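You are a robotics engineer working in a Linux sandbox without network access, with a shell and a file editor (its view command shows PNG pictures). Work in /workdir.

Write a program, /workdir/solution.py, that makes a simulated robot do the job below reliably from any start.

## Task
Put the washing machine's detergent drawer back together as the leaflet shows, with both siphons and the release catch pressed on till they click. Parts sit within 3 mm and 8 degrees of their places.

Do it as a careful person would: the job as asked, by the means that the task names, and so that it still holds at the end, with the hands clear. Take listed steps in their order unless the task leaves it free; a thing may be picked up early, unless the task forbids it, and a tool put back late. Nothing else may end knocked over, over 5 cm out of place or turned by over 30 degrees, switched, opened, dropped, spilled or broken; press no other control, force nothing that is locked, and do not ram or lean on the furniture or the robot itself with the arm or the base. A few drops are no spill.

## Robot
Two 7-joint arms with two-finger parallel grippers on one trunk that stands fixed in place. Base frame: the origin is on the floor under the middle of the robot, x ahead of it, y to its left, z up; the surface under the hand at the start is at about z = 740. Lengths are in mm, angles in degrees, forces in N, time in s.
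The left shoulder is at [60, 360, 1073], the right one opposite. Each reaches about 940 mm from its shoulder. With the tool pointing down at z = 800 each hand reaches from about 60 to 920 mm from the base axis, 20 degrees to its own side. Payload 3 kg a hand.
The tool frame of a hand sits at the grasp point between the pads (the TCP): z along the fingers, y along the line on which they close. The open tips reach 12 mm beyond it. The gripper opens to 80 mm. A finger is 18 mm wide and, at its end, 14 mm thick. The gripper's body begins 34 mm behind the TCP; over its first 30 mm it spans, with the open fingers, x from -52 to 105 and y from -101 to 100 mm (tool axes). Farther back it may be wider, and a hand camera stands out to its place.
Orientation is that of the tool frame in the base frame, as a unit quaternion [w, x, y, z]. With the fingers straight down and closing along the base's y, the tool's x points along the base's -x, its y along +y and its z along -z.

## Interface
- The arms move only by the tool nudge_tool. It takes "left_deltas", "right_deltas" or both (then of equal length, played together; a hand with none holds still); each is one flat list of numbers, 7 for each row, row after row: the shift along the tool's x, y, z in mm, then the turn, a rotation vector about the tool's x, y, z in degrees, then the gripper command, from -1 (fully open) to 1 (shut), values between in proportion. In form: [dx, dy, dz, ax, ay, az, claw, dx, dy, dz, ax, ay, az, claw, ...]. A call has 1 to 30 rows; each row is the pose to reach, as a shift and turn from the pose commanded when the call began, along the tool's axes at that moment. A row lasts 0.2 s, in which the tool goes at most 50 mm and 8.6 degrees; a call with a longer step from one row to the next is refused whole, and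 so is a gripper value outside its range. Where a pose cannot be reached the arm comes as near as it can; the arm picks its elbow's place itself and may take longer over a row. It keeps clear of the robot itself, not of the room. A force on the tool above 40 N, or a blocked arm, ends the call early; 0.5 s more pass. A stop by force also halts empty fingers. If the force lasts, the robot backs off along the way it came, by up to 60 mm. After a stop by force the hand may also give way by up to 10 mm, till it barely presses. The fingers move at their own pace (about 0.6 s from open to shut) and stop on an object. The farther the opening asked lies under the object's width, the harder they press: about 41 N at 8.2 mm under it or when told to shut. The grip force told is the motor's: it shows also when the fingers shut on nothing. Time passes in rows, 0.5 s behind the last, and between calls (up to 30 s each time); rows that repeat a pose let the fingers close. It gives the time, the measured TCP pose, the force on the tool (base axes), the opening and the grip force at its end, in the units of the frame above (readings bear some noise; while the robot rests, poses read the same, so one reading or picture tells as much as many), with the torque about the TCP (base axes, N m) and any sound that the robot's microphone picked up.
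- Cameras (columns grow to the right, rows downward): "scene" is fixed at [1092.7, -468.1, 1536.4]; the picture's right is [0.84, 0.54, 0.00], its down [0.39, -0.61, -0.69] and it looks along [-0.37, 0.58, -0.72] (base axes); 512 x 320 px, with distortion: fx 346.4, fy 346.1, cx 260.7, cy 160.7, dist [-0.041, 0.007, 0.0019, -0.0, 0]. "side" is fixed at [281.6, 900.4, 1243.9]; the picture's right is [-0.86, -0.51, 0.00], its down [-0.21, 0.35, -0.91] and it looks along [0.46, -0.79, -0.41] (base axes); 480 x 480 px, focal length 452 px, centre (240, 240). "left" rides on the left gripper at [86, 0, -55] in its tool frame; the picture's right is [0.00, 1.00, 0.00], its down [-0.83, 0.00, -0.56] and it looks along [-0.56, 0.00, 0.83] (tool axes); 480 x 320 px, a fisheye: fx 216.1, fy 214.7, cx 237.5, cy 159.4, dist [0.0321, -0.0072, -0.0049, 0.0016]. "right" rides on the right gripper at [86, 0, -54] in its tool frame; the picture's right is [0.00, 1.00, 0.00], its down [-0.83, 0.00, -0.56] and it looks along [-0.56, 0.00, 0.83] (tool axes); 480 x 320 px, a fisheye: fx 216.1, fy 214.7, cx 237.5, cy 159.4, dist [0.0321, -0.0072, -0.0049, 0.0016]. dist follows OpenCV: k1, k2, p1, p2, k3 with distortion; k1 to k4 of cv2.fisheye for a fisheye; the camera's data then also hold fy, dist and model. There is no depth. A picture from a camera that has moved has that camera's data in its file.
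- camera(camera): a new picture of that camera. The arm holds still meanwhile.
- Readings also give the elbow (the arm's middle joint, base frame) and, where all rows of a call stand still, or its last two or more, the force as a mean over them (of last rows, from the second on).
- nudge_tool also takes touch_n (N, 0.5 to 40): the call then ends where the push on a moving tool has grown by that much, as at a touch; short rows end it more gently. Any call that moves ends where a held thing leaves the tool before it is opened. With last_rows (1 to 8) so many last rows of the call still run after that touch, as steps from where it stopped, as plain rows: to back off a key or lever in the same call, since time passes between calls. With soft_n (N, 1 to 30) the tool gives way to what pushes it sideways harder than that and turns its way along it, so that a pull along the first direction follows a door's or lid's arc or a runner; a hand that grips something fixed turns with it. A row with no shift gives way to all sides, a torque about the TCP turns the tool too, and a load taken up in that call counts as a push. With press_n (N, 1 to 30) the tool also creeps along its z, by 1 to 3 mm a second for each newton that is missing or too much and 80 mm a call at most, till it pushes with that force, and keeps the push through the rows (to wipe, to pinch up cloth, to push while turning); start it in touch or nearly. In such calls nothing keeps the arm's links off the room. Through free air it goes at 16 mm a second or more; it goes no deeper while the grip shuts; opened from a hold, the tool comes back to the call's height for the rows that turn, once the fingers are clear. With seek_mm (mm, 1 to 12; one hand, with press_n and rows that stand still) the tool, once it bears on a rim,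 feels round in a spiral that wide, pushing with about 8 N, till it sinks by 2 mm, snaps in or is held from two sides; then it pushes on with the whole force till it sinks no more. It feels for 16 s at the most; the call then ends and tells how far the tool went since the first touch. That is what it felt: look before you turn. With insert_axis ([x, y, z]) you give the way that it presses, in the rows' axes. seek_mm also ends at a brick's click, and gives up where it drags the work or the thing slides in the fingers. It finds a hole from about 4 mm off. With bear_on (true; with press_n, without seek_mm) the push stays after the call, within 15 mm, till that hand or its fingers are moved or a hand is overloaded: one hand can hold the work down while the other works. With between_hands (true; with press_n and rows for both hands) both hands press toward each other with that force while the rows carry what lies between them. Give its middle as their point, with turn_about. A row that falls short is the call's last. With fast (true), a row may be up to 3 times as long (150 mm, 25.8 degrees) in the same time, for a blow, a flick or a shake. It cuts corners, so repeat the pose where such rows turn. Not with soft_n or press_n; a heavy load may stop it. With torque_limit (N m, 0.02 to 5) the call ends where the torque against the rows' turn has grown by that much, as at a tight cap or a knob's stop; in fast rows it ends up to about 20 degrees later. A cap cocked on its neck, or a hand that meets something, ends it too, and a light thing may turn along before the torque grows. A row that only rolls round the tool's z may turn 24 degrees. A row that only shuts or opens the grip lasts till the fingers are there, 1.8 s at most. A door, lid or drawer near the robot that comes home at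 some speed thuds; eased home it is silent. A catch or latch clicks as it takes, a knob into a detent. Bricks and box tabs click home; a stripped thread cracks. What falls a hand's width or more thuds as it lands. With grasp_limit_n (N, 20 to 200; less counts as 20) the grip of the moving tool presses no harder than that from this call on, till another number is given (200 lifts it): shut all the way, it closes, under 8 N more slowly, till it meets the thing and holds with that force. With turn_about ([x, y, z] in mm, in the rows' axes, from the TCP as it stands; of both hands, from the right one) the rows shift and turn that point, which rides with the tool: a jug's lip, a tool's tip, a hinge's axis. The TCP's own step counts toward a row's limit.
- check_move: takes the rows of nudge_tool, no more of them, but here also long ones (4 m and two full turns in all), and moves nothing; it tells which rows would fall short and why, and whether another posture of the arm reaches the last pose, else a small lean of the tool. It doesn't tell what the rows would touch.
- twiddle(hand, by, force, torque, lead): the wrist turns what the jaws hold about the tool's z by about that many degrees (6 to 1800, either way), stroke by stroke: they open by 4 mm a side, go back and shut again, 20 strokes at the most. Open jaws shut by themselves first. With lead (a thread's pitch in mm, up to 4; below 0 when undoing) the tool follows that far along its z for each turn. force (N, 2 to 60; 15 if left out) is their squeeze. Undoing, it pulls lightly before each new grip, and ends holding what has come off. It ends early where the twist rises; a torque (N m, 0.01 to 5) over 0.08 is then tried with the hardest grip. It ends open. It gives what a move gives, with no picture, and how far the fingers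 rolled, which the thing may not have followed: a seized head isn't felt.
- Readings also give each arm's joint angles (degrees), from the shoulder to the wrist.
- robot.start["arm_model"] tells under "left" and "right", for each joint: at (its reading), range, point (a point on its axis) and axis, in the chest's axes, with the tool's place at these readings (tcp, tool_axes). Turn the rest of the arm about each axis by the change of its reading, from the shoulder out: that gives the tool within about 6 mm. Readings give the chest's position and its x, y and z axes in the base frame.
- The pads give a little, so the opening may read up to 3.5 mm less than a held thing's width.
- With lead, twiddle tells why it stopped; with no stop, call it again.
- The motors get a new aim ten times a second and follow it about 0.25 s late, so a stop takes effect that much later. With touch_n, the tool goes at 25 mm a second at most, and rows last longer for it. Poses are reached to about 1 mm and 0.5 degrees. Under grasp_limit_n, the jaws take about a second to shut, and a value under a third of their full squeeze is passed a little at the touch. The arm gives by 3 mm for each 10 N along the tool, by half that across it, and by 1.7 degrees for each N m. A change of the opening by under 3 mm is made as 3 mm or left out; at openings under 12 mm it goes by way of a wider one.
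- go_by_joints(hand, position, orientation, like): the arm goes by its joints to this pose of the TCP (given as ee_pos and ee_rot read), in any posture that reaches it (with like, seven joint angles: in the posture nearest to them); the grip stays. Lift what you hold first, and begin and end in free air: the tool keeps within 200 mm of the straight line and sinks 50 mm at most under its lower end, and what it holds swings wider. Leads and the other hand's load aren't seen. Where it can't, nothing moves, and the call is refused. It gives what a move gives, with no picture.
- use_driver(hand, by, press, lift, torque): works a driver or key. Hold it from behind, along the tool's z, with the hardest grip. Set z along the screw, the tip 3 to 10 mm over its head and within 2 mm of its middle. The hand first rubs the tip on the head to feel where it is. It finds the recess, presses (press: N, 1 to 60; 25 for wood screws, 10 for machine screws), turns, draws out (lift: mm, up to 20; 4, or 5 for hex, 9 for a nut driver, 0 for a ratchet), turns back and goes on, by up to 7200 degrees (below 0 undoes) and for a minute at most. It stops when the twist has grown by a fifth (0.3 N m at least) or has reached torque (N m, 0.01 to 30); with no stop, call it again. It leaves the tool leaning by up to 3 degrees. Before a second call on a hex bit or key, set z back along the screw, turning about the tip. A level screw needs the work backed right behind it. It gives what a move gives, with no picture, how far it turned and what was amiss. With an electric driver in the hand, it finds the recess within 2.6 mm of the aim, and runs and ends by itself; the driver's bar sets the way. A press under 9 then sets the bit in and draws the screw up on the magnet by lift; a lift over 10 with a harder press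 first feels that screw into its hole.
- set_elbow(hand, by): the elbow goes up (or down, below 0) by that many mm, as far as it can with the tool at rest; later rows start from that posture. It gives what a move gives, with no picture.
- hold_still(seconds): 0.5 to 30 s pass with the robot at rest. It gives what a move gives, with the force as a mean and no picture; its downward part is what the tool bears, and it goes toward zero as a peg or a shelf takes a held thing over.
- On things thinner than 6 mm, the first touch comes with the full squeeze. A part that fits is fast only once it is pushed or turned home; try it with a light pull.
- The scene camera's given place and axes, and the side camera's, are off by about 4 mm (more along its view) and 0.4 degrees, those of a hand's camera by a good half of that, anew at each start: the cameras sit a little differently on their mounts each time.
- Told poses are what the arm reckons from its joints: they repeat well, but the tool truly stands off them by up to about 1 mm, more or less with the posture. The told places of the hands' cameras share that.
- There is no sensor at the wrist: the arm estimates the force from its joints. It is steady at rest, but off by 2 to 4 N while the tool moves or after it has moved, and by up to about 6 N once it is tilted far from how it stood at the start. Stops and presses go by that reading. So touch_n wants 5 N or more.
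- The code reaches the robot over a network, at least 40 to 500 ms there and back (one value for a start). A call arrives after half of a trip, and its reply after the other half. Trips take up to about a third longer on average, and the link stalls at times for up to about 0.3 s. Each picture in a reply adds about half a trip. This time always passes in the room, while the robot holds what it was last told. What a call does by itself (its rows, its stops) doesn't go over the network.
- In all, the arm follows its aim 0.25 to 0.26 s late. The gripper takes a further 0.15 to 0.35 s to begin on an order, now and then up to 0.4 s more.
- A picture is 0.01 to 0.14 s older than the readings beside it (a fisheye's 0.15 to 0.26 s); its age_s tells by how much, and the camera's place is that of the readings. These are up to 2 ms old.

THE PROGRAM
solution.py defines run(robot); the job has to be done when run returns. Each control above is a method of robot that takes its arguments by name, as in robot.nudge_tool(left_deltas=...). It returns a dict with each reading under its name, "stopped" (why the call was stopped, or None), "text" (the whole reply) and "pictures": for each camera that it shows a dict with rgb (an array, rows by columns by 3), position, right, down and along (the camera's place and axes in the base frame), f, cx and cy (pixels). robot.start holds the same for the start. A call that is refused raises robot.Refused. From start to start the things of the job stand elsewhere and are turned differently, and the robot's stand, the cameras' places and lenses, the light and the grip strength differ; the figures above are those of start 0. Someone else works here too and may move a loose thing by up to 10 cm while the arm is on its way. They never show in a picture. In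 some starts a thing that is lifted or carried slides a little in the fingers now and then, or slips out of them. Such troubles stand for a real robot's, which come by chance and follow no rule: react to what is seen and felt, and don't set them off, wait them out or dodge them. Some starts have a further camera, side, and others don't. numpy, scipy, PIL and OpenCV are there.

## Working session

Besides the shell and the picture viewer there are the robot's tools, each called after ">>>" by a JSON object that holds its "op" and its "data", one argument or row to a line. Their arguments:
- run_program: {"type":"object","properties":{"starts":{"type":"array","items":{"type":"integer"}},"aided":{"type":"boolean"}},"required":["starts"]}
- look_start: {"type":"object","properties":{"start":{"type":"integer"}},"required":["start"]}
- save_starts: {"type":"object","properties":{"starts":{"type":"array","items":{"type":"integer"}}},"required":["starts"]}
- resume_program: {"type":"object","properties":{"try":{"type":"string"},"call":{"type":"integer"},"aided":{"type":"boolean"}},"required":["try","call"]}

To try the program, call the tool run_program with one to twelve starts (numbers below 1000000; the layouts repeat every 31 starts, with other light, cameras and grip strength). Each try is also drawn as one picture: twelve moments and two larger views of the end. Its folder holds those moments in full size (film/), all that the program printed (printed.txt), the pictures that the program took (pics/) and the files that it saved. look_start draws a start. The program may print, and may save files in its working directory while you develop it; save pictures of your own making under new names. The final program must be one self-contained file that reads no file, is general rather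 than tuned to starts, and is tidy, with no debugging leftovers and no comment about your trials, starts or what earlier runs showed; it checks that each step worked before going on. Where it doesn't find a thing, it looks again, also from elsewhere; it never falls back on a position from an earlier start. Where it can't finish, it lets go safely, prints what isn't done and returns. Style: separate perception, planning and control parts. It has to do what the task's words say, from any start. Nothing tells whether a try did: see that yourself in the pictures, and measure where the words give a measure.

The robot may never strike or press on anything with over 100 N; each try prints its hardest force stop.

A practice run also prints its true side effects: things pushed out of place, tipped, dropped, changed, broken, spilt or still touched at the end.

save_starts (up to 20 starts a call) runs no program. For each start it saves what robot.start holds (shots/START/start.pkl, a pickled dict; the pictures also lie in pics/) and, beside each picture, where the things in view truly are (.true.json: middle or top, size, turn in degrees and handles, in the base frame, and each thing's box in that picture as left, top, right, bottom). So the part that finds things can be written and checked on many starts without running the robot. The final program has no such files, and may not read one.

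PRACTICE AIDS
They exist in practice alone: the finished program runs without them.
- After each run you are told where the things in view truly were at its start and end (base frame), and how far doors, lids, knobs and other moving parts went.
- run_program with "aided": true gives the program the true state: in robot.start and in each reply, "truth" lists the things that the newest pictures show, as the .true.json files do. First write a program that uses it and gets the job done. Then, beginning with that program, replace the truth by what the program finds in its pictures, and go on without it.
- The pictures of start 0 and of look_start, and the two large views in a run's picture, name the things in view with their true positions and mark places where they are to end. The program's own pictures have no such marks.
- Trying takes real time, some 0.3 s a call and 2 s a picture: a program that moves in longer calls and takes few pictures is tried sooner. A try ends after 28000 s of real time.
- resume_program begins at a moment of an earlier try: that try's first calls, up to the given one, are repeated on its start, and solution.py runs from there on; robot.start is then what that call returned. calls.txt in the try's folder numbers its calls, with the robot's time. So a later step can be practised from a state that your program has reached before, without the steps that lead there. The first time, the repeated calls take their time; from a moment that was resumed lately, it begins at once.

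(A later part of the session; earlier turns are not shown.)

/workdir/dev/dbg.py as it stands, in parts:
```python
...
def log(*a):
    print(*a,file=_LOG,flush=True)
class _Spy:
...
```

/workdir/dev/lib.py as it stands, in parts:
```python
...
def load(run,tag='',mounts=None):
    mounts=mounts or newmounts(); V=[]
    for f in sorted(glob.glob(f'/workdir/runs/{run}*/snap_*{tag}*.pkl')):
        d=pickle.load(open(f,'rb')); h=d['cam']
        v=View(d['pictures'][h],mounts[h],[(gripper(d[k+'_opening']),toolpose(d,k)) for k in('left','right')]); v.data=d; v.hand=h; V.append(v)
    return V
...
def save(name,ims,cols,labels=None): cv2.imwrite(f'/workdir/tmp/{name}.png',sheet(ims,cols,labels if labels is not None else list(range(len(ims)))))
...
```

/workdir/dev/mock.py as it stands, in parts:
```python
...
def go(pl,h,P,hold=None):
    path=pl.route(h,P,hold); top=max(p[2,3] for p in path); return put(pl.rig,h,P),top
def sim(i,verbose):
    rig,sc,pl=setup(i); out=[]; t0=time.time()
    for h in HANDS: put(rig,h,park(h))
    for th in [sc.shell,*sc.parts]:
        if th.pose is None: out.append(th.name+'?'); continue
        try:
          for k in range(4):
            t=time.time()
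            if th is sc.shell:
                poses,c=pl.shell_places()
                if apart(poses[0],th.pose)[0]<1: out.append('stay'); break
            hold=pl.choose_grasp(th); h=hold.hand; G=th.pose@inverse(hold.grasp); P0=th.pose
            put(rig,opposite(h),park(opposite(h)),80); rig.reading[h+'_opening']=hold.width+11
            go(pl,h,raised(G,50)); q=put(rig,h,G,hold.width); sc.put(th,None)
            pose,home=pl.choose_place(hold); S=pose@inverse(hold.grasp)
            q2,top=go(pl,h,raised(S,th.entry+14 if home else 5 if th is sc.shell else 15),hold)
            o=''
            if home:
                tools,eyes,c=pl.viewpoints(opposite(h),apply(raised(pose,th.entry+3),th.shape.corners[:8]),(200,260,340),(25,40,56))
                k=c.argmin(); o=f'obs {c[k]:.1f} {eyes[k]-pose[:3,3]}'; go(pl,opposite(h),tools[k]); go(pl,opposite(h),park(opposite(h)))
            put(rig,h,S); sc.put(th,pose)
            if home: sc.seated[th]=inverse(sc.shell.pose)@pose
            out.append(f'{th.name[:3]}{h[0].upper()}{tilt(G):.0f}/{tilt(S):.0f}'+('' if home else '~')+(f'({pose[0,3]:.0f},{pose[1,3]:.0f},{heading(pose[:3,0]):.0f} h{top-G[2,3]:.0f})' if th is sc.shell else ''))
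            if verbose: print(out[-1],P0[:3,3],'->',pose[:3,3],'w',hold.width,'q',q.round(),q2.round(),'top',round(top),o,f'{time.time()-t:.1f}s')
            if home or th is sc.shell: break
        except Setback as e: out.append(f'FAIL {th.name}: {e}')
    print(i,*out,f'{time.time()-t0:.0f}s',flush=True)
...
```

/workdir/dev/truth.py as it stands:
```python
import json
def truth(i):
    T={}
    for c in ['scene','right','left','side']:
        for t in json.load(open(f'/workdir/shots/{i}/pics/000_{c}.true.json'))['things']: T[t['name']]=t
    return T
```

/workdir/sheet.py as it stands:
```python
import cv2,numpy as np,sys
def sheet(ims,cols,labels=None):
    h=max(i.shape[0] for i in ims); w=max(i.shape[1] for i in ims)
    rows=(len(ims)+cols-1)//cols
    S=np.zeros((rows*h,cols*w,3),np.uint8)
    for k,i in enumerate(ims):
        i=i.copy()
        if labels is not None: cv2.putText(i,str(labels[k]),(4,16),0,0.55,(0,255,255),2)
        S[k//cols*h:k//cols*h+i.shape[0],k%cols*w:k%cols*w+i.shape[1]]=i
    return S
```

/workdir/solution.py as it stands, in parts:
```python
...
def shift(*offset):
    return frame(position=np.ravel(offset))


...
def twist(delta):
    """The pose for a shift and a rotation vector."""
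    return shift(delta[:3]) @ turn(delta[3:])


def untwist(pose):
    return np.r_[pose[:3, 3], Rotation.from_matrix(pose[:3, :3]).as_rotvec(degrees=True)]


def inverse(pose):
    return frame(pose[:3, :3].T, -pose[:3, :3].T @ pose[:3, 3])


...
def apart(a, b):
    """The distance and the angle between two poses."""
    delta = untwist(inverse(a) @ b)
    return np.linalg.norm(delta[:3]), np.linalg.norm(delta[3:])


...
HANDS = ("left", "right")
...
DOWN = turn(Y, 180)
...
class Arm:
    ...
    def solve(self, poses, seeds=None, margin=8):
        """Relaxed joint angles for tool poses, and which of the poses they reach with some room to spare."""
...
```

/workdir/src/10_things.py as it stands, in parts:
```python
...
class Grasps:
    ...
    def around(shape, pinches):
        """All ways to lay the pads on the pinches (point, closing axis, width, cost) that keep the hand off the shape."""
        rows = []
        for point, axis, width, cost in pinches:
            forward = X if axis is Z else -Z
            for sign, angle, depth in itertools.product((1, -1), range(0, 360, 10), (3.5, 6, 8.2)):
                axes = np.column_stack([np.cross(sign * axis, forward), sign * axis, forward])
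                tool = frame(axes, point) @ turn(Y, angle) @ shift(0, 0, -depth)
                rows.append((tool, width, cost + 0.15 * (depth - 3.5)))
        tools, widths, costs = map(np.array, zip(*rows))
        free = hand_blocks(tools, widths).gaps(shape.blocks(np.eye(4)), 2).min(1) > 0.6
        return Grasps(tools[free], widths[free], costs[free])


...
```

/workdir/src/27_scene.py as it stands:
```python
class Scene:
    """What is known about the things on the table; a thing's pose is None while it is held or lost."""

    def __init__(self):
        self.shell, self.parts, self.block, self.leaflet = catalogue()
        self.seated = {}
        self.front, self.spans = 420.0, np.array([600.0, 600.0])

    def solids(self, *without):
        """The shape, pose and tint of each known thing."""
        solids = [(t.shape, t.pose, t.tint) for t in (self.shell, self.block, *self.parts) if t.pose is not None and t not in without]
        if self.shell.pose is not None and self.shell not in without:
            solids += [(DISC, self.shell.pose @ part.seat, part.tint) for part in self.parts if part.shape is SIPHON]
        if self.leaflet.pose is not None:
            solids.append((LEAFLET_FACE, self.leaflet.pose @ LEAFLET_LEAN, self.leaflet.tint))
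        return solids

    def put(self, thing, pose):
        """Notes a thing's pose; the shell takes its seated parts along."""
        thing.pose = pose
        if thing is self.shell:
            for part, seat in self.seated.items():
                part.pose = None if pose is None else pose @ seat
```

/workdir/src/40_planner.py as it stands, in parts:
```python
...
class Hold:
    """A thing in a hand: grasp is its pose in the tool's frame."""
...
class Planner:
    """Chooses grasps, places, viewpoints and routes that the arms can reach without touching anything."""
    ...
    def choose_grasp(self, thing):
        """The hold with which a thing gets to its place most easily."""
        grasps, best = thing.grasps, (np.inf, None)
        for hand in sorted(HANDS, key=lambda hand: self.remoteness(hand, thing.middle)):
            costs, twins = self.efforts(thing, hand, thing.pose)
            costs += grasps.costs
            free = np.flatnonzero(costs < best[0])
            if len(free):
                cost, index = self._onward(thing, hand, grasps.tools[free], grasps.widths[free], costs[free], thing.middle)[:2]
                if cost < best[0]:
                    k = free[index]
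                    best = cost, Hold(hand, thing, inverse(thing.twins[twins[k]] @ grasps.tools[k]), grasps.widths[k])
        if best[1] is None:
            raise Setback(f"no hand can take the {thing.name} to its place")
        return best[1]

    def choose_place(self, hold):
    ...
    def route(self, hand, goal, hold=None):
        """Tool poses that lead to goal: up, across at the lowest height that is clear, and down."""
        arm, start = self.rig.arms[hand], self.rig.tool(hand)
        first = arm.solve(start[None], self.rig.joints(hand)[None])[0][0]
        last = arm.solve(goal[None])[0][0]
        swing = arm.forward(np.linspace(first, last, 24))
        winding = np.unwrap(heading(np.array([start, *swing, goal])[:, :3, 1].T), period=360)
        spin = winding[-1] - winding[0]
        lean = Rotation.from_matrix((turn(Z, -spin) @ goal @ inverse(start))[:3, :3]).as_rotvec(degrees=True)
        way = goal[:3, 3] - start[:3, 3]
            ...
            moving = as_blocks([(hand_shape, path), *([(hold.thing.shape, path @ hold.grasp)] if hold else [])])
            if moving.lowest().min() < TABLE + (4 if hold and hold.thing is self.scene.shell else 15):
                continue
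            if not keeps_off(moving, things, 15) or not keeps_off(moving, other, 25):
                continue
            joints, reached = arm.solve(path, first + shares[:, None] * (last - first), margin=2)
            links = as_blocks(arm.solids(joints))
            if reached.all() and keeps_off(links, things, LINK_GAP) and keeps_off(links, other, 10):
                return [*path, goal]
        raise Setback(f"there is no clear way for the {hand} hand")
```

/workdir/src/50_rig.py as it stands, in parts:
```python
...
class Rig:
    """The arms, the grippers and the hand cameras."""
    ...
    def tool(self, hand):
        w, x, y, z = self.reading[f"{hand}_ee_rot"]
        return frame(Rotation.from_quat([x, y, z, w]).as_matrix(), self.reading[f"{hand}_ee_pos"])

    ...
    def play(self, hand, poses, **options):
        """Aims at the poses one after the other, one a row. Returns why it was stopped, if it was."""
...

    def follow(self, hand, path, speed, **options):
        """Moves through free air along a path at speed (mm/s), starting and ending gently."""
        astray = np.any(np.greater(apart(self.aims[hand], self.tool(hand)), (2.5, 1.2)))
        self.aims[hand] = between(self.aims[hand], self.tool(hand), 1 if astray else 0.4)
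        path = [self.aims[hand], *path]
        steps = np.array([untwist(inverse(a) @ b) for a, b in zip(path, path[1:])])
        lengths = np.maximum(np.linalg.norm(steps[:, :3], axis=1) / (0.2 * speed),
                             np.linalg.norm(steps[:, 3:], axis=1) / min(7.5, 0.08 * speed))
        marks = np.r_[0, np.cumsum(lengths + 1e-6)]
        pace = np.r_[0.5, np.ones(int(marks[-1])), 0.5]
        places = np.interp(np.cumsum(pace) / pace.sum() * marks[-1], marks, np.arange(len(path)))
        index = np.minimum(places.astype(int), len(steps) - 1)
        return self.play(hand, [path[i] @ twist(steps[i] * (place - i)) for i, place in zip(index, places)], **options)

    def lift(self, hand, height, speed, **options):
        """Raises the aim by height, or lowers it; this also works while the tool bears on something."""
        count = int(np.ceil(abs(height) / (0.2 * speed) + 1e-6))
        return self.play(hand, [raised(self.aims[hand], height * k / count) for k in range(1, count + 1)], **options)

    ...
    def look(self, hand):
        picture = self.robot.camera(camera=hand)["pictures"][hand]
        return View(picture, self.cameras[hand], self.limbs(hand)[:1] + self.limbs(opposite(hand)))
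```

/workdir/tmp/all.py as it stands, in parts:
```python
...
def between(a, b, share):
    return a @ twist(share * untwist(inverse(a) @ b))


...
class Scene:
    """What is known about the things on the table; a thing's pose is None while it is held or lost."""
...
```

```bash
cd /workdir && sed -i 's/; sc.put(th,None)$//' dev/mock.py && sed -i 's/^            o=.."*$/            o=""; sc.put(th,rig.tool(h)@hold.grasp)/' dev/mock.py && sed -i 's/th.shape.corners\[:8\]),(200,260,340),(25,40,56))/th.shape.corners[:8]),(200,260,340),(25,40,56))/' dev/mock.py && sed -i "s/a thing's pose is None while it is held or lost/a thing's pose is None while it is lost/" src/27_scene.py && python dev/mock.py v 0 11
```

```text
sheL0/0~(520,40,83 h5) [638.61 106.79 740.  ] -> [520.  40. 740.] w 3 q [ 25.  39.   1. 109.  -1.  32. -10.] [ 36.  33.   1. 121.  -2.  27.  31.] top 782  2.4s
greR30/60~ [ 674.96 -226.37  749.5 ] -> [ 500. -240.  740.] w 19 q [  -5.   41.   14.  113.   55.   22. -116.] [ -1.  44.   4. 104.  26.  87.  18.] top 807  4.3s
greL0/0 [ 500. -240.  740.] -> [521.83  54.89 743.  ] w 19 q [ 53.  59.   1.  72.  -2.  49. -20.] [ 32.  27.   1. 126.  -1.  28.  27.] top 817 obs 3.9 [ 181.43 -178.73  246.55] 1.0s
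covL0/0 [852.98 434.21 740.  ] -> [516.65  12.7  773.5 ] w 32 q [ -5.  62.  -0.  68.   0.  51. -83.] [ 39.  31.   2. 117.  -2.  33.  35.] top 862 obs 3.9 [ 225.44 -131.22  235.8 ] 0.3s
relR0/0 [ 658. -181.  740.] -> [531.7  135.28 768.  ] w 26 q [ 16.  40.   1. 109.  -1.  31. -35.] [ 45.  42.   2.  95.  -2.  43. -36.] top 843 obs 5.0 [217.89 217.89 176.69] 0.4s
sieR0/0 [ 797. -256.  746.] -> [482.09 133.32 743.  ] w 12 q [ 8. 55.  0. 74. -0. 51.  5.] [  48.   34.    2.  105.   -2.   41. -123.] top 874 obs 4.3 [154.07 266.86 205.19] 0.4s
gatR0/0 [ 793. -187.  746.] -> [568.63  34.03 743.  ] w 12 q [13. 57.  0. 70. -0. 52. 10.] [  36.   33.    1.  106.   -1.   41. -134.] top 874 obs 4.3 [154.07 266.86 205.19] 0.4s
basR0/0 [735. -95. 740.] -> [461.52 -34.18 743.  ] w 12 q [ 21.  52.   1.  81.  -1.  47. -64.] [  37.   17.    2.  134.   -1.   28. -133.] top 866 obs 3.9 [251.58  67.41 259.55] 0.5s
froL0/0 [659.18 328.74 740.  ] -> [503.75 -92.31 740.  ] w 16 q [  2.  34.   0. 114.  -0.  32. -31.] [  44.   32.    2.  107.   -1.   41. -140.] top 898 obs 4.1 [  -0.97 -268.4   294.55] 0.4s
0 sheL0/0~(520,40,83 h5) FAIL blue siphon: no hand can take the blue siphon to its place greR30/60~ greL0/0 covL0/0 relR0/0 sieR0/0 gatR0/0 basR0/0 froL0/0 10s
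sheR0/0~(540,60,111 h50) [791.07 -74.06 740.  ] -> [540.  60. 740.] w 3 q [ 23.  55.   1.  78.  -1.  47. -57.] [ 45.  43.   2. 100.  -2.  37.  26.] top 826  2.9s
bluL30/60~ [573.27 292.48 749.5 ] -> [540. 380. 740.] w 19 q [  -3.   41.    3.  107.   18.   58. -157.] [-12.  51.   2.  90.  16.  97.  13.] top 807  3.8s
bluL0/0 [540. 380. 740.] -> [565.09  -5.35 743.  ] w 19 q [ -2.  26.  -0. 139.   0.  15. -62.] [  35.   35.    1.  110.   -1.   35. -122.] top 842 obs 3.5 [ 210.07 -116.79  137.88] 1.0s
greR30/60~ [ 681.07 -393.49  749.5 ] -> [ 500. -340.  740.] w 19 q [-23.  43.  13. 128. -18. -17. -11.] [ 2. 48.  0. 96.  1. 96.  1.] top 807  2.9s
greR0/0 [ 500. -340.  740.] -> [534.62  74.   743.  ] w 19 q [  2.  22.   0. 146.  -0.  11.   3.] [ 41.  38.   2. 105.  -2.  37.  22.] top 842 obs 3.5 [203.04 123.82 137.88] 2.2s
covL0/0 [656.44 178.1  740.  ] -> [549.86  34.33 773.5 ] w 32 q [ 13.  38.   0. 115.  -1.  27.  40.] [  35.   34.    1.  110.   -1.   35. -122.] top 837 obs 4.3 [ 218.25 -218.82  160.94] 0.3s
relR0/0 [ 775. -383.  740.] -> [505.6  149.62 768.  ] w 38 q [ -2.  53.  -0.  83.   0.  44. -77.] [47. 41.  2. 97. -2. 42. 29.] top 868 obs 4.2 [204.07 117.82 142.88] 0.4s
sieR0/0 [ 778. -299.  746.] -> [462.72 124.6  743.  ] w 12 q [ 5. 51.  0. 83. -0. 47. -4.] [ 48.  31.   2. 109.  -2.  39.  30.] top 874 obs 3.9 [251.58  67.41 280.05] 0.4s
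gatR0/0 [ 767. -230.  746.] -> [585.75  77.56 743.  ] w 12 q [10. 50.  0. 83. -0. 46.  2.] [39. 39.  1. 95. -1. 45. 19.] top 850 obs 4.1 [251.58  67.41 280.05] 0.4s
basR0/0 [ 595. -163.  740.] -> [523.19 -32.95 743.  ] w 12 q [  19.   31.    1.  122.   -1.   27. -104.] [ 34.  24.   2. 124.  -1.  33.  15.] top 844 obs 3.9 [225.56 130.23 259.55] 0.5s
froL0/0 [831.89 294.   740.  ] -> [587.77 -64.45 740.  ] w 16 q [  4.  65.   0.  56.  -0.  59. -43.] [  38.   39.    1.   95.   -1.   46. -119.] top 874 obs 3.9 [ 133.09 -233.03  294.55] 0.4s
11 sheR0/0~(540,60,111 h50) bluL30/60~ bluL0/0 greR30/60~ greR0/0 covL0/0 relR0/0 sieR0/0 gatR0/0 basR0/0 froL0/0 15s
```

```bash
cd /workdir && sed -i 's/(3.5, 6, 8.2))/(3.5, 6, 8.2, 9.6))/; s/cost + 0.15 \* (depth - 3.5)))/cost + 0.04 * (depth - 3.5) ** 2))/' src/10_things.py && (python dev/mock.py q $(seq 0 2 30) > tmp/m0.txt & sleep 2; python dev/mock.py q $(seq 1 2 29) > tmp/m1.txt; wait; sort -n tmp/m0.txt tmp/m1.txt)
```

```text
0 sheL0/0~(520,40,83 h5) FAIL blue siphon: no hand can take the blue siphon to its place greR30/60~ greL0/0 covL0/0 relR0/0 sieR0/0 gatR0/0 basR0/0 froL0/0 12s
1 sheL0/0~(520,-120,-94 h5) FAIL blue siphon: there is no place for the blue siphon greR30/60~ greR0/0 covL0/0 relR0/0 sieR0/0 gatR10/10 basR0/0 froR0/0 19s
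2 sheL0/0~(540,140,-175 h5) FAIL blue siphon: there is no place for the blue siphon greR30/60~ greL0/0 covL0/0 relR0/0 sieR0/0 gatR10/10 basR0/0 froL0/0 16s
3 sheR0/0~(520,20,90 h5) bluL30/60~ bluL0/0 greR30/60~ greR0/0 covL0/0 relR10/10 sieR0/0 gatR0/0 basR0/0 froL0/0 15s
4 sheL0/0~(500,140,92 h5) bluL30/60~ bluL0/0 greL30/60~ greR0/0 covL0/0 relR20/20 sieR0/0 gatR0/0 basR0/0 froL0/0 18s
5 sheR0/0~(560,0,-60 h5) FAIL blue siphon: there is no place for the blue siphon greR30/60~ greR0/0 covL0/0 relR0/0 sieR0/0 gatR0/0 basR0/0 froL0/0 14s
6 sheL0/0~(540,80,-179 h50) FAIL blue siphon: there is no place for the blue siphon greR30/60~ greL0/0 covL0/0 relR0/0 sieR0/0 gatR10/10 basR0/0 froL10/10 16s
7 sheL0/0~(520,20,100 h5) FAIL blue siphon: there is no place for the blue siphon FAIL green siphon: there is no place for the green siphon covL0/0 relR30/30~ relR0/0 sieR0/0 gatR0/0 basR0/0 froL0/0 13s
8 sheR0/0~(540,-140,-105 h5) bluL30/60~ bluL0/0 FAIL green siphon: no hand can take the green siphon to its place covL0/0 relR10/10 sieR0/0 gatR0/0 basR0/0 froL0/0 11s
9 sheR0/0~(560,0,-144 h5) bluL30/60~ bluL0/0 FAIL green siphon: no hand can take the green siphon to its place covL0/0 relR0/0 sieR0/0 gatR10/10 basR0/0 froL0/0 11s
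10 sheR0/0~(560,-100,-116 h5) bluL30/60~ bluL0/0 FAIL green siphon: there is no place for the green siphon covL0/0 relR0/0 sieR0/0 gatR0/0 basR0/0 froR0/0 15s
11 sheR0/0~(540,60,111 h50) bluL30/60~ bluL0/0 greR30/60~ greR0/0 covL0/0 relR0/0 sieR0/0 gatR0/0 basR0/0 froL0/0 20s
12 sheL0/0~(520,0,-96 h5) FAIL blue siphon: there is no place for the blue siphon FAIL green siphon: there is no place for the green siphon covL0/0 relL10/10 sieR0/0 gatR0/0 basR10/10 froL0/0 13s
13 sheR0/0~(540,40,-179 h5) bluL30/60~ bluL0/0 FAIL green siphon: there is no place for the green siphon covL0/0 relR0/0 sieR20/20 gatR20/20 basR0/0 froL0/0 16s
14 sheL0/0~(560,-20,-62 h5) FAIL blue siphon: there is no place for the blue siphon FAIL green siphon: there is no place for the green siphon covL0/0 relR0/0 sieR0/0 gatR0/0 basR0/0 froL0/0 13s
15 sheR10/10~(500,40,-89 h50) FAIL blue siphon: there is no place for the blue siphon greR30/60~ greR0/0 covL0/0 relL0/0 sieR0/0 gatR0/0 basR0/0 froL0/0 17s
16 stay bluL30/60~ bluL0/0 greL30/60~ greL0/0 covL0/0 FAIL release catch: no hand can take the release catch to its place sieR0/0 gatR0/0 basR0/0 froL0/0 14s
17 sheR0/0~(580,-120,-5 h5) FAIL blue siphon: there is no place for the blue siphon FAIL green siphon: there is no place for the green siphon covL0/0 relR10/10 sieR0/0 gatR0/0 basR20/20~ basR0/0 froL0/0 14s
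18 sheR0/0~(540,0,-74 h5) FAIL blue siphon: there is no place for the blue siphon FAIL green siphon: there is no place for the green siphon covL20/20 relR10/10 sieR0/0 gatR0/0 basR0/0 froL0/0 12s
19 sheL0/0~(540,80,-175 h5) FAIL blue siphon: there is no place for the blue siphon greR30/60~ greR0/0 covL0/0 relR0/0 sieR0/0 gatR0/0 basR0/0 froL20/20 16s
20 sheR0/0~(520,40,96 h100) bluR30/60~ bluR0/0 FAIL green siphon: there is no place for the green siphon covL0/0 relR0/0 sieR0/0 gatR0/0 basL0/0 froL0/0 15s
21 stay FAIL blue siphon: there is no place for the blue siphon FAIL green siphon: there is no place for the green siphon covL0/0 relR0/0 sieR10/10 gatR10/10 basR0/0 froL0/0 13s
22 sheR10/10~(580,-80,1 h50) bluL30/60~ bluR0/0 greR30/60~ greR0/0 covL0/0 relR0/0 sieR0/0 gatR0/0 basL0/0 froL0/0 16s
23 sheR0/0~(520,20,-82 h5) FAIL blue siphon: there is no place for the blue siphon FAIL green siphon: there is no place for the green siphon covL0/0 relR30/30~ relR0/0 sieR0/0 gatR0/0 basR0/0 froL0/0 17s
24 sheL0/0~(520,-140,-98 h50) FAIL blue siphon: no hand can take the blue siphon to its place greL30/60~ greL0/0 covL0/0 relR0/0 sieR0/0 gatR10/10 basR20/20~ basR0/0 froL0/0 14s
25 sheR0/0~(560,0,-64 h5) FAIL blue siphon: there is no place for the blue siphon greR30/60~ greR0/0 covL0/0 FAIL release catch: no hand can take the release catch to its place sieR0/0 gatR0/0 basR0/0 froL0/0 14s
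26 sheL0/0~(540,0,75 h5) FAIL blue siphon: there is no place for the blue siphon FAIL green siphon: there is no place for the green siphon covL0/0 relR0/0 sieR0/0 gatR0/0 basR0/0 froL0/0 16s
27 sheR0/0~(540,40,-176 h5) FAIL blue siphon: there is no place for the blue siphon FAIL green siphon: there is no place for the green siphon covL0/0 relR0/0 sieR0/0 gatR10/10 basR20/20~ basR0/0 froL0/0 15s
28 sheR0/0~(520,60,100 h5) FAIL blue siphon: there is no place for the blue siphon FAIL green siphon: no hand can take the green siphon to its place covL0/0 relR0/0 sieR0/0 gatR0/0 basR20/20 froL0/0 9s
29 sheL0/0~(520,40,82 h5) FAIL blue siphon: there is no place for the blue siphon FAIL green siphon: there is no place for the green siphon covL10/10 relR0/0 sieR0/0 gatR10/10 basR0/0 froL0/0 14s
30 sheL0/0~(580,-80,43 h5) FAIL blue siphon: there is no place for the blue siphon FAIL green siphon: there is no place for the green siphon covL0/0 relR0/0 sieR0/0 gatR0/0 basR0/0 froL0/0 14s
```

```bash
cd /workdir && python - <<'E'
p='src/40_planner.py'; s=open(p).read()
s=s.replace('''        """The hold with which a thing gets to its place most easily."""
        grasps, best = thing.grasps, (np.inf, None)''','''        """The hold with which a thing gets to its place most easily, and the twin of its pose that the hold refers to."""
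        grasps, best = thing.grasps, (np.inf, None, None)''')
s=s.replace("best = cost, Hold(hand, thing, inverse(thing.twins[twins[k]] @ grasps.tools[k]), grasps.widths[k])","best = cost, Hold(hand, thing, inverse(grasps.tools[k]), grasps.widths[k]), thing.pose @ thing.twins[twins[k]]")
s=s.replace("        return best[1]\n","        return best[1:]\n")
s=s.replace('''        """Tool poses that lead to goal: up, across''','''        """Three legs of tool poses that lead to goal: up, across''')
s=s.replace("return [*path, goal]","return [path[:1], path[1:], [goal]]")
open(p,'w').write(s)
p='src/50_rig.py'; s=open(p).read()
a=s.index("    def follow("); b=s.index("    def lift(")
s=s[:a]+'''    def follow(self, hand, legs, speed, **options):
        """Moves through free air at speed (mm/s), coming to rest at the end of each leg of poses."""
        astray = np.any(np.greater(apart(self.aims[hand], self.tool(hand)), (2.5, 1.2)))
        self.aims[hand] = between(self.aims[hand], self.tool(hand), 1 if astray else 0.4)
        rows = [self.aims[hand]]
        for leg in legs:
            path = [rows[-1], *leg]
            steps = np.array([untwist(inverse(a) @ b) for a, b in zip(path, path[1:])])
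            lengths = np.maximum(np.linalg.norm(steps[:, :3], axis=1) / (0.2 * speed),
                                 np.linalg.norm(steps[:, 3:], axis=1) / min(7.5, 0.08 * speed))
            marks = np.r_[0, np.cumsum(lengths + 1e-6)]
            pace = np.r_[0.3, 0.7, np.ones(max(int(marks[-1]) - 1, 0)), 0.7, 0.3] if marks[-1] > 0.5 else np.ones(1)
            places = np.interp(np.cumsum(pace) / pace.sum() * marks[-1], marks, np.arange(len(path)))
            index = np.minimum(places.astype(int), len(steps) - 1)
            rows += [path[i] @ twist(steps[i] * (place - i)) for i, place in zip(index, places)]
        return self.play(hand, rows[1:], **options)

'''+s[b:]
open(p,'w').write(s)
p='dev/mock.py'; s=open(p).read()
s=s.replace("hold=pl.choose_grasp(th);","hold,th.pose=pl.choose_grasp(th);").replace("for p in path)","for l in path for p in l)")
open(p,'w').write(s)
E
cat > dev/e5.py <<'E'
def run(robot):
    robot=_Spy(robot); rig=Rig(robot); scene=Scene(); pl=Planner(rig,scene); scene.spans[:]=700
    def go(h,P): 
        st=rig.follow(h,pl.route(h,P),220); log('want',rig.arms[h].solve(P[None])[0][0].round(),st)
    side={'left':1,'right':-1}
    park=lambda h: go(h,shift(400,430*side[h],1040)@DOWN)
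    park('right'); park('left')
    for h in HANDS:
        rig.look(h)
        for x,y in ((720,360),(720,100),(480,100)):
            go(h,shift(x,side[h]*y,1010)@DOWN); rig.look(h)
        park(h)
    _pk.dump(robot.truth,open('truth.pkl','wb'))
E
cat src/[0-9]*.py dev/dbg.py dev/e5.py > solution.py; python -c "exec(open('solution.py').read())"; rm -f log.txt
```

```text
(no output)
```

>>> {"op": "run_program", "data": {
  "starts": [31,32,33,34,35,36,37,38,39,40,41],
  "aided": true
}}

```text
start 31: the program ran to its end; ended at 36 s after 18 calls; force stops 0; side effects: none; picture: runs/011_start31/film.png
truly, at the start (base frame, mm): detergent drawer shell middle [635.0, 102.0, 760.0], turned 53.0 degrees; liquid gate middle [793.0, -187.0, 774.0], turned -87.0 degrees; fluff sieve middle [797.0, -256.0, 774.0], turned -87.0 degrees; tab basket middle [735.0, -95.0, 767.0], turned -4.0 degrees; siphon cover middle [852.0, 434.0, 750.0], turned 12.0 degrees; front panel middle [660.0, 330.0, 773.0], turned -123.0 degrees; blue siphon middle [873.0, 58.0, 749.0], turned -135.0 degrees; green siphon middle [670.0, -240.0, 749.0], turned 70.0 degrees; release catch middle [658.0, -181.0, 751.0], turned -128.0 degrees; slotted block middle [795.0, -221.0, 750.0], turned -87.0 degrees
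truly, at the end (base frame, mm): detergent drawer shell middle [635.0, 102.0, 760.0], turned 53.0 degrees; liquid gate middle [793.0, -187.0, 774.0], turned -87.0 degrees; fluff sieve middle [797.0, -256.0, 774.0], turned -87.0 degrees; tab basket middle [735.0, -95.0, 767.0], turned -4.0 degrees; siphon cover middle [852.0, 434.0, 750.0], turned 12.0 degrees; front panel middle [660.0, 330.0, 773.0], turned -123.0 degrees; blue siphon middle [873.0, 58.0, 749.0], turned -135.0 degrees; green siphon middle [670.0, -240.0, 749.0], turned 70.0 degrees; release catch middle [658.0, -181.0, 751.0], turned -128.0 degrees

start 32: the program ran to its end; ended at 30 s after 18 calls; force stops 0; side effects: none; picture: runs/011_start32/film.png
truly, at the start (base frame, mm): detergent drawer shell middle [540.0, -203.0, 760.0], turned -79.0 degrees; liquid gate middle [817.0, -219.0, 774.0], turned -79.0 degrees; fluff sieve middle [830.0, -288.0, 774.0], turned -79.0 degrees; tab basket middle [583.0, -527.0, 767.0], turned 99.0 degrees; siphon cover middle [793.0, 231.0, 750.0], turned 173.0 degrees; front panel middle [512.0, 266.0, 773.0], turned 71.0 degrees; blue siphon middle [643.0, 171.0, 749.0], turned -166.0 degrees; green siphon middle [764.0, 107.0, 749.0], turned 77.0 degrees; release catch middle [725.0, -166.0, 751.0], turned -122.0 degrees
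truly, at the end (base frame, mm): detergent drawer shell middle [540.0, -203.0, 760.0], turned -79.0 degrees; liquid gate middle [817.0, -219.0, 774.0], turned -79.0 degrees; fluff sieve middle [830.0, -288.0, 774.0], turned -79.0 degrees; tab basket middle [583.0, -527.0, 767.0], turned 99.0 degrees; siphon cover middle [793.0, 231.0, 750.0], turned 173.0 degrees; front panel middle [512.0, 266.0, 773.0], turned 71.0 degrees; blue siphon middle [643.0, 171.0, 749.0], turned -166.0 degrees; green siphon middle [764.0, 107.0, 749.0], turned 77.0 degrees; release catch middle [725.0, -166.0, 751.0], turned -122.0 degrees

start 33: the program ran to its end; ended at 31 s after 18 calls; force stops 0; side effects: none; picture: runs/011_start33/film.png
truly, at the start (base frame, mm): detergent drawer shell middle [740.0, 71.0, 760.0], turned 170.0 degrees; liquid gate middle [803.0, -88.0, 774.0], turned -81.0 degrees; fluff sieve middle [814.0, -157.0, 774.0], turned -81.0 degrees; tab basket middle [650.0, -374.0, 767.0], turned -113.0 degrees; siphon cover middle [756.0, 360.0, 750.0], turned -99.0 degrees; front panel middle [529.0, 434.0, 773.0], turned -105.0 degrees; blue siphon middle [873.0, 255.0, 749.0], turned 58.0 degrees; green siphon middle [609.0, -195.0, 749.0], turned 61.0 degrees; release catch middle [540.0, -15.0, 751.0], turned 79.0 degrees; slotted block middle [808.0, -123.0, 750.0], turned -81.0 degrees
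truly, at the end (base frame, mm): detergent drawer shell middle [740.0, 71.0, 760.0], turned 170.0 degrees; liquid gate middle [803.0, -88.0, 774.0], turned -81.0 degrees; fluff sieve middle [814.0, -157.0, 774.0], turned -81.0 degrees; tab basket middle [650.0, -374.0, 767.0], turned -113.0 degrees; siphon cover middle [756.0, 360.0, 750.0], turned -99.0 degrees; front panel middle [529.0, 434.0, 773.0], turned -105.0 degrees; blue siphon middle [873.0, 255.0, 749.0], turned 58.0 degrees; green siphon middle [609.0, -195.0, 749.0], turned 61.0 degrees; release catch middle [540.0, -15.0, 751.0], turned 79.0 degrees

start 34: the program ran to its end; ended at 30 s after 18 calls; force stops 0; side effects: none; picture: runs/011_start34/film.png
truly, at the start (base frame, mm): detergent drawer shell middle [736.0, 7.0, 760.0], turned 45.0 degrees; liquid gate middle [777.0, -277.0, 774.0], turned -74.0 degrees; fluff sieve middle [797.0, -344.0, 774.0], turned -74.0 degrees; tab basket middle [567.0, -270.0, 767.0], turned -141.0 degrees; siphon cover middle [828.0, 292.0, 750.0], turned 21.0 degrees; front panel middle [693.0, 455.0, 773.0], turned 155.0 degrees; blue siphon middle [673.0, 260.0, 749.0], turned 6.0 degrees; green siphon middle [682.0, -379.0, 749.0], turned 4.0 degrees; release catch middle [839.0, -182.0, 751.0], turned 12.0 degrees; slotted block middle [787.0, -310.0, 750.0], turned -74.0 degrees
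truly, at the end (base frame, mm): detergent drawer shell middle [736.0, 7.0, 760.0], turned 45.0 degrees; liquid gate middle [777.0, -277.0, 774.0], turned -74.0 degrees; fluff sieve middle [797.0, -344.0, 774.0], turned -74.0 degrees; tab basket middle [567.0, -270.0, 767.0], turned -141.0 degrees; siphon cover middle [828.0, 292.0, 750.0], turned 21.0 degrees; front panel middle [693.0, 455.0, 773.0], turned 155.0 degrees; blue siphon middle [673.0, 260.0, 749.0], turned 6.0 degrees; green siphon middle [682.0, -379.0, 749.0], turned 4.0 degrees; release catch middle [839.0, -182.0, 751.0], turned 12.0 degrees

start 35: the program ran to its end; ended at 33 s after 18 calls; force stops 0; side effects: none; picture: runs/011_start35/film.png
truly, at the start (base frame, mm): detergent drawer shell middle [633.0, 205.0, 760.0], turned 47.0 degrees; liquid gate middle [737.0, -111.0, 774.0], turned -113.0 degrees; fluff sieve middle [709.0, -176.0, 774.0], turned -113.0 degrees; tab basket middle [637.0, -11.0, 767.0], turned -117.0 degrees; siphon cover middle [842.0, 338.0, 750.0], turned 82.0 degrees; front panel middle [611.0, 539.0, 773.0], turned -62.0 degrees; blue siphon middle [695.0, 449.0, 749.0], turned -152.0 degrees; green siphon middle [785.0, 18.0, 749.0], turned -21.0 degrees; release catch middle [829.0, -58.0, 751.0], turned 67.0 degrees
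truly, at the end (base frame, mm): detergent drawer shell middle [633.0, 205.0, 760.0], turned 47.0 degrees; liquid gate middle [737.0, -111.0, 774.0], turned -113.0 degrees; fluff sieve middle [709.0, -176.0, 774.0], turned -113.0 degrees; tab basket middle [637.0, -11.0, 767.0], turned -117.0 degrees; siphon cover middle [842.0, 338.0, 750.0], turned 82.0 degrees; front panel middle [611.0, 539.0, 773.0], turned -62.0 degrees; blue siphon middle [695.0, 449.0, 749.0], turned -152.0 degrees; green siphon middle [785.0, 18.0, 749.0], turned -21.0 degrees; release catch middle [829.0, -58.0, 751.0], turned 67.0 degrees

start 36: the program ran to its end; ended at 35 s after 18 calls; force stops 0; side effects: none; picture: runs/011_start36/film.png
truly, at the start (base frame, mm): detergent drawer shell middle [613.0, 23.0, 760.0], turned -15.0 degrees; liquid gate middle [818.0, -261.0, 774.0], turned -82.0 degrees; fluff sieve middle [827.0, -331.0, 774.0], turned -82.0 degrees; tab basket middle [727.0, -178.0, 767.0], turned -59.0 degrees; siphon cover middle [710.0, 234.0, 750.0], turned 163.0 degrees; front panel middle [579.0, 390.0, 773.0], turned -20.0 degrees; blue siphon middle [828.0, 88.0, 749.0], turned 151.0 degrees; green siphon middle [871.0, -116.0, 749.0], turned -18.0 degrees; release catch middle [814.0, -181.0, 751.0], turned -48.0 degrees; slotted block middle [823.0, -296.0, 750.0], turned -82.0 degrees
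truly, at the end (base frame, mm): detergent drawer shell middle [613.0, 23.0, 760.0], turned -15.0 degrees; liquid gate middle [818.0, -261.0, 774.0], turned -82.0 degrees; fluff sieve middle [827.0, -331.0, 774.0], turned -82.0 degrees; tab basket middle [727.0, -178.0, 767.0], turned -59.0 degrees; siphon cover middle [710.0, 234.0, 750.0], turned 163.0 degrees; front panel middle [579.0, 390.0, 773.0], turned -20.0 degrees; blue siphon middle [828.0, 88.0, 749.0], turned 151.0 degrees; green siphon middle [871.0, -116.0, 749.0], turned -18.0 degrees; release catch middle [814.0, -181.0, 751.0], turned -48.0 degrees

start 37: the program ran to its end; ended at 32 s after 18 calls; force stops 0; side effects: none; picture: runs/011_start37/film.png
truly, at the start (base frame, mm): detergent drawer shell middle [733.0, 9.0, 760.0], turned -89.0 degrees; liquid gate middle [851.0, -228.0, 774.0], turned -124.0 degrees; fluff sieve middle [812.0, -286.0, 774.0], turned -124.0 degrees; tab basket middle [726.0, -477.0, 767.0], turned -8.0 degrees; siphon cover middle [801.0, 248.0, 750.0], turned -175.0 degrees; front panel middle [553.0, 341.0, 773.0], turned 75.0 degrees; blue siphon middle [869.0, 65.0, 749.0], turned 155.0 degrees; green siphon middle [563.0, -59.0, 749.0], turned 119.0 degrees; release catch middle [672.0, -246.0, 751.0], turned -43.0 degrees
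truly, at the end (base frame, mm): detergent drawer shell middle [733.0, 9.0, 760.0], turned -89.0 degrees; liquid gate middle [851.0, -228.0, 774.0], turned -124.0 degrees; fluff sieve middle [812.0, -286.0, 774.0], turned -124.0 degrees; tab basket middle [726.0, -477.0, 767.0], turned -8.0 degrees; siphon cover middle [801.0, 248.0, 750.0], turned -175.0 degrees; front panel middle [553.0, 341.0, 773.0], turned 75.0 degrees; blue siphon middle [869.0, 65.0, 749.0], turned 155.0 degrees; green siphon middle [563.0, -59.0, 749.0], turned 119.0 degrees; release catch middle [672.0, -246.0, 751.0], turned -43.0 degrees

start 38: the program ran to its end; ended at 34 s after 18 calls; force stops 0; side effects: none; picture: runs/011_start38/film.png
truly, at the start (base frame, mm): detergent drawer shell middle [605.0, 23.0, 760.0], turned 145.0 degrees; liquid gate middle [781.0, -328.0, 774.0], turned -78.0 degrees; fluff sieve middle [795.0, -397.0, 774.0], turned -78.0 degrees; tab basket middle [593.0, -284.0, 767.0], turned -61.0 degrees; siphon cover middle [731.0, 408.0, 750.0], turned 110.0 degrees; front panel middle [539.0, 310.0, 773.0], turned 51.0 degrees; blue siphon middle [793.0, 125.0, 749.0], turned 166.0 degrees; green siphon middle [903.0, -418.0, 749.0], turned -124.0 degrees; release catch middle [867.0, -40.0, 751.0], turned 46.0 degrees
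truly, at the end (base frame, mm): detergent drawer shell middle [605.0, 23.0, 760.0], turned 145.0 degrees; liquid gate middle [781.0, -328.0, 774.0], turned -78.0 degrees; fluff sieve middle [795.0, -397.0, 774.0], turned -78.0 degrees; tab basket middle [593.0, -284.0, 767.0], turned -61.0 degrees; siphon cover middle [731.0, 408.0, 750.0], turned 110.0 degrees; front panel middle [539.0, 310.0, 773.0], turned 51.0 degrees; blue siphon middle [793.0, 125.0, 749.0], turned 166.0 degrees; green siphon middle [903.0, -418.0, 749.0], turned -124.0 degrees; release catch middle [867.0, -40.0, 751.0], turned 46.0 degrees

start 39: the program ran to its end; ended at 33 s after 18 calls; force stops 0; side effects: none; picture: runs/011_start39/film.png
truly, at the start (base frame, mm): detergent drawer shell middle [720.0, -57.0, 760.0], turned -180.0 degrees; liquid gate middle [739.0, -277.0, 774.0], turned -96.0 degrees; fluff sieve middle [732.0, -347.0, 774.0], turned -96.0 degrees; tab basket middle [818.0, -475.0, 767.0], turned -170.0 degrees; siphon cover middle [817.0, 353.0, 750.0], turned -62.0 degrees; front panel middle [753.0, 143.0, 773.0], turned 159.0 degrees; blue siphon middle [627.0, 127.0, 749.0], turned -80.0 degrees; green siphon middle [850.0, 89.0, 749.0], turned 138.0 degrees; release catch middle [880.0, -285.0, 751.0], turned -75.0 degrees; slotted block middle [736.0, -312.0, 750.0], turned -96.0 degrees
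truly, at the end (base frame, mm): detergent drawer shell middle [720.0, -57.0, 760.0], turned -180.0 degrees; liquid gate middle [739.0, -277.0, 774.0], turned -96.0 degrees; fluff sieve middle [732.0, -347.0, 774.0], turned -96.0 degrees; tab basket middle [818.0, -475.0, 767.0], turned -170.0 degrees; siphon cover middle [817.0, 353.0, 750.0], turned -62.0 degrees; front panel middle [753.0, 143.0, 773.0], turned 159.0 degrees; blue siphon middle [627.0, 127.0, 749.0], turned -80.0 degrees; green siphon middle [850.0, 89.0, 749.0], turned 138.0 degrees; release catch middle [880.0, -285.0, 751.0], turned -75.0 degrees

start 40: the program ran to its end; ended at 33 s after 18 calls; force stops 0; side effects: none; picture: runs/011_start40/film.png
truly, at the start (base frame, mm): detergent drawer shell middle [696.0, 2.0, 760.0], turned 171.0 degrees; liquid gate middle [823.0, -169.0, 774.0], turned -126.0 degrees; fluff sieve middle [781.0, -225.0, 774.0], turned -126.0 degrees; tab basket middle [692.0, -341.0, 767.0], turned -64.0 degrees; siphon cover middle [807.0, 326.0, 750.0], turned 65.0 degrees; front panel middle [811.0, 160.0, 773.0], turned 96.0 degrees; blue siphon middle [680.0, 240.0, 749.0], turned -43.0 degrees; green siphon middle [864.0, 11.0, 749.0], turned -53.0 degrees; release catch middle [642.0, -144.0, 751.0], turned 92.0 degrees; slotted block middle [802.0, -197.0, 750.0], turned -126.0 degrees
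truly, at the end (base frame, mm): detergent drawer shell middle [696.0, 2.0, 760.0], turned 171.0 degrees; liquid gate middle [823.0, -169.0, 774.0], turned -126.0 degrees; fluff sieve middle [781.0, -225.0, 774.0], turned -126.0 degrees; tab basket middle [692.0, -341.0, 767.0], turned -64.0 degrees; siphon cover middle [807.0, 326.0, 750.0], turned 65.0 degrees; front panel middle [811.0, 160.0, 773.0], turned 96.0 degrees; blue siphon middle [680.0, 240.0, 749.0], turned -43.0 degrees; green siphon middle [864.0, 11.0, 749.0], turned -53.0 degrees; release catch middle [642.0, -144.0, 751.0], turned 92.0 degrees

start 41: the program ran to its end; ended at 30 s after 18 calls; force stops 0; side effects: none; picture: runs/011_start41/film.png
truly, at the start (base frame, mm): detergent drawer shell middle [676.0, -80.0, 760.0], turned -116.0 degrees; liquid gate middle [714.0, -276.0, 774.0], turned -98.0 degrees; fluff sieve middle [704.0, -345.0, 774.0], turned -98.0 degrees; tab basket middle [697.0, -511.0, 767.0], turned -120.0 degrees; siphon cover middle [800.0, 409.0, 750.0], turned 23.0 degrees; front panel middle [532.0, 224.0, 773.0], turned 147.0 degrees; blue siphon middle [765.0, 193.0, 749.0], turned -115.0 degrees; green siphon middle [729.0, -420.0, 749.0], turned -47.0 degrees; release catch middle [791.0, -337.0, 751.0], turned -106.0 degrees; slotted block middle [709.0, -310.0, 750.0], turned -98.0 degrees
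truly, at the end (base frame, mm): detergent drawer shell middle [676.0, -80.0, 760.0], turned -116.0 degrees; liquid gate middle [714.0, -276.0, 774.0], turned -98.0 degrees; fluff sieve middle [704.0, -345.0, 774.0], turned -98.0 degrees; tab basket middle [697.0, -511.0, 767.0], turned -120.0 degrees; siphon cover middle [800.0, 409.0, 750.0], turned 23.0 degrees; front panel middle [532.0, 224.0, 773.0], turned 147.0 degrees; blue siphon middle [765.0, 193.0, 749.0], turned -115.0 degrees; green siphon middle [729.0, -420.0, 749.0], turned -47.0 degrees; release catch middle [791.0, -337.0, 751.0], turned -106.0 degrees; slotted block middle [709.0, -310.0, 750.0], turned -98.0 degrees
```

```bash
cd /workdir && cat runs/011_start31/log.txt | cut -c1-200; cat > dev/t11.py <<'E'
exec(open('/workdir/dev/lib.py').read())
V=load(sys.argv[1])
save('a',[v.rgb[...,::-1] for v in V],3)
E
python dev/t11.py 011_start38
```

```text
  [1] t=4.4 nudge r n=11  [399.8, -429.6, 1039.7] F [-1.7, 1.9, 1.1] o 80.0 q [-4, -35, -8, 156, -5, 58, -7]
want [-11. -34.  -1. 156.  -0.  58. -11.] None
  [2] t=7.0 nudge l n=9  [399.7, 429.3, 1039.9] F [0.1, -2.5, 0.5] o 80.0 q [-4, -34, -7, 156, -5, 58, -8]
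want [-11. -34.  -1. 156.  -0.  58. -11.] None
  [3] snap 0 left
  [4] t=10.9 nudge l n=12  [720.3, 360.0, 1010.7] F [-0.6, -0.9, 0.4] o 80.0 q [2, 22, -2, 97, 1, 61, -1]
want [ 0. 22. -0. 97. -0. 61.  0.] None
  [5] snap 1 left
  [6] t=14.2 nudge l n=10  [720.2, 99.7, 1011.2] F [1.6, -0.6, -0.3] o 80.0 q [18, 32, 4, 82, -2, 66, 23]
want [21. 32.  1. 82. -0. 66. 22.] None
  [7] snap 2 left
  [8] t=17.6 nudge l n=10  [480.3, 99.8, 1009.9] F [0.5, 0.3, 1.3] o 80.0 q [23, -5, 9, 134, 1, 51, 31]
want [ 30.  -5.   2. 134.   0.  51.  32.] None
  [9] snap 3 left
  [10] t=21.3 nudge l n=12  [399.8, 429.6, 1040.0] F [0.7, -1.3, -0.7] o 80.0 q [5, -36, -16, 156, -10, 59, -3]
want [-11. -34.  -1. 156.  -0.  58. -11.] None
  [11] snap 4 right
  [12] t=25.0 nudge r n=12  [720.1, -360.2, 1010.4] F [-0.2, 0.3, -0.1] o 80.0 q [2, 22, -3, 97, 1, 61, -1]
want [-0. 22.  0. 97.  0. 61.  0.] None
  [13] snap 5 right
  [14] t=28.4 nudge r n=10  [720.8, -100.2, 1010.1] F [-1.4, 0.4, -1.4] o 80.0 q [19, 32, 3, 82, -2, 66, 22]
want [21. 32.  1. 82. -0. 66. 22.] None
  [15] snap 6 right
  [16] t=31.8 nudge r n=10  [480.3, -100.3, 1009.4] F [-2.0, 0.5, -1.1] o 80.0 q [24, -5, 8, 134, 1, 51, 31]
want [ 30.  -5.   2. 134.   0.  51.  32.] None
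  [17] snap 7 right
  [18] t=35.5 nudge r n=12  [399.2, -429.9, 1040.3] F [-1.5, -1.9, 0.4] o 80.0 q [5, -36, -16, 156, -11, 59, -2]
want [-11. -34.  -1. 156.  -0.  58. -11.] None
```

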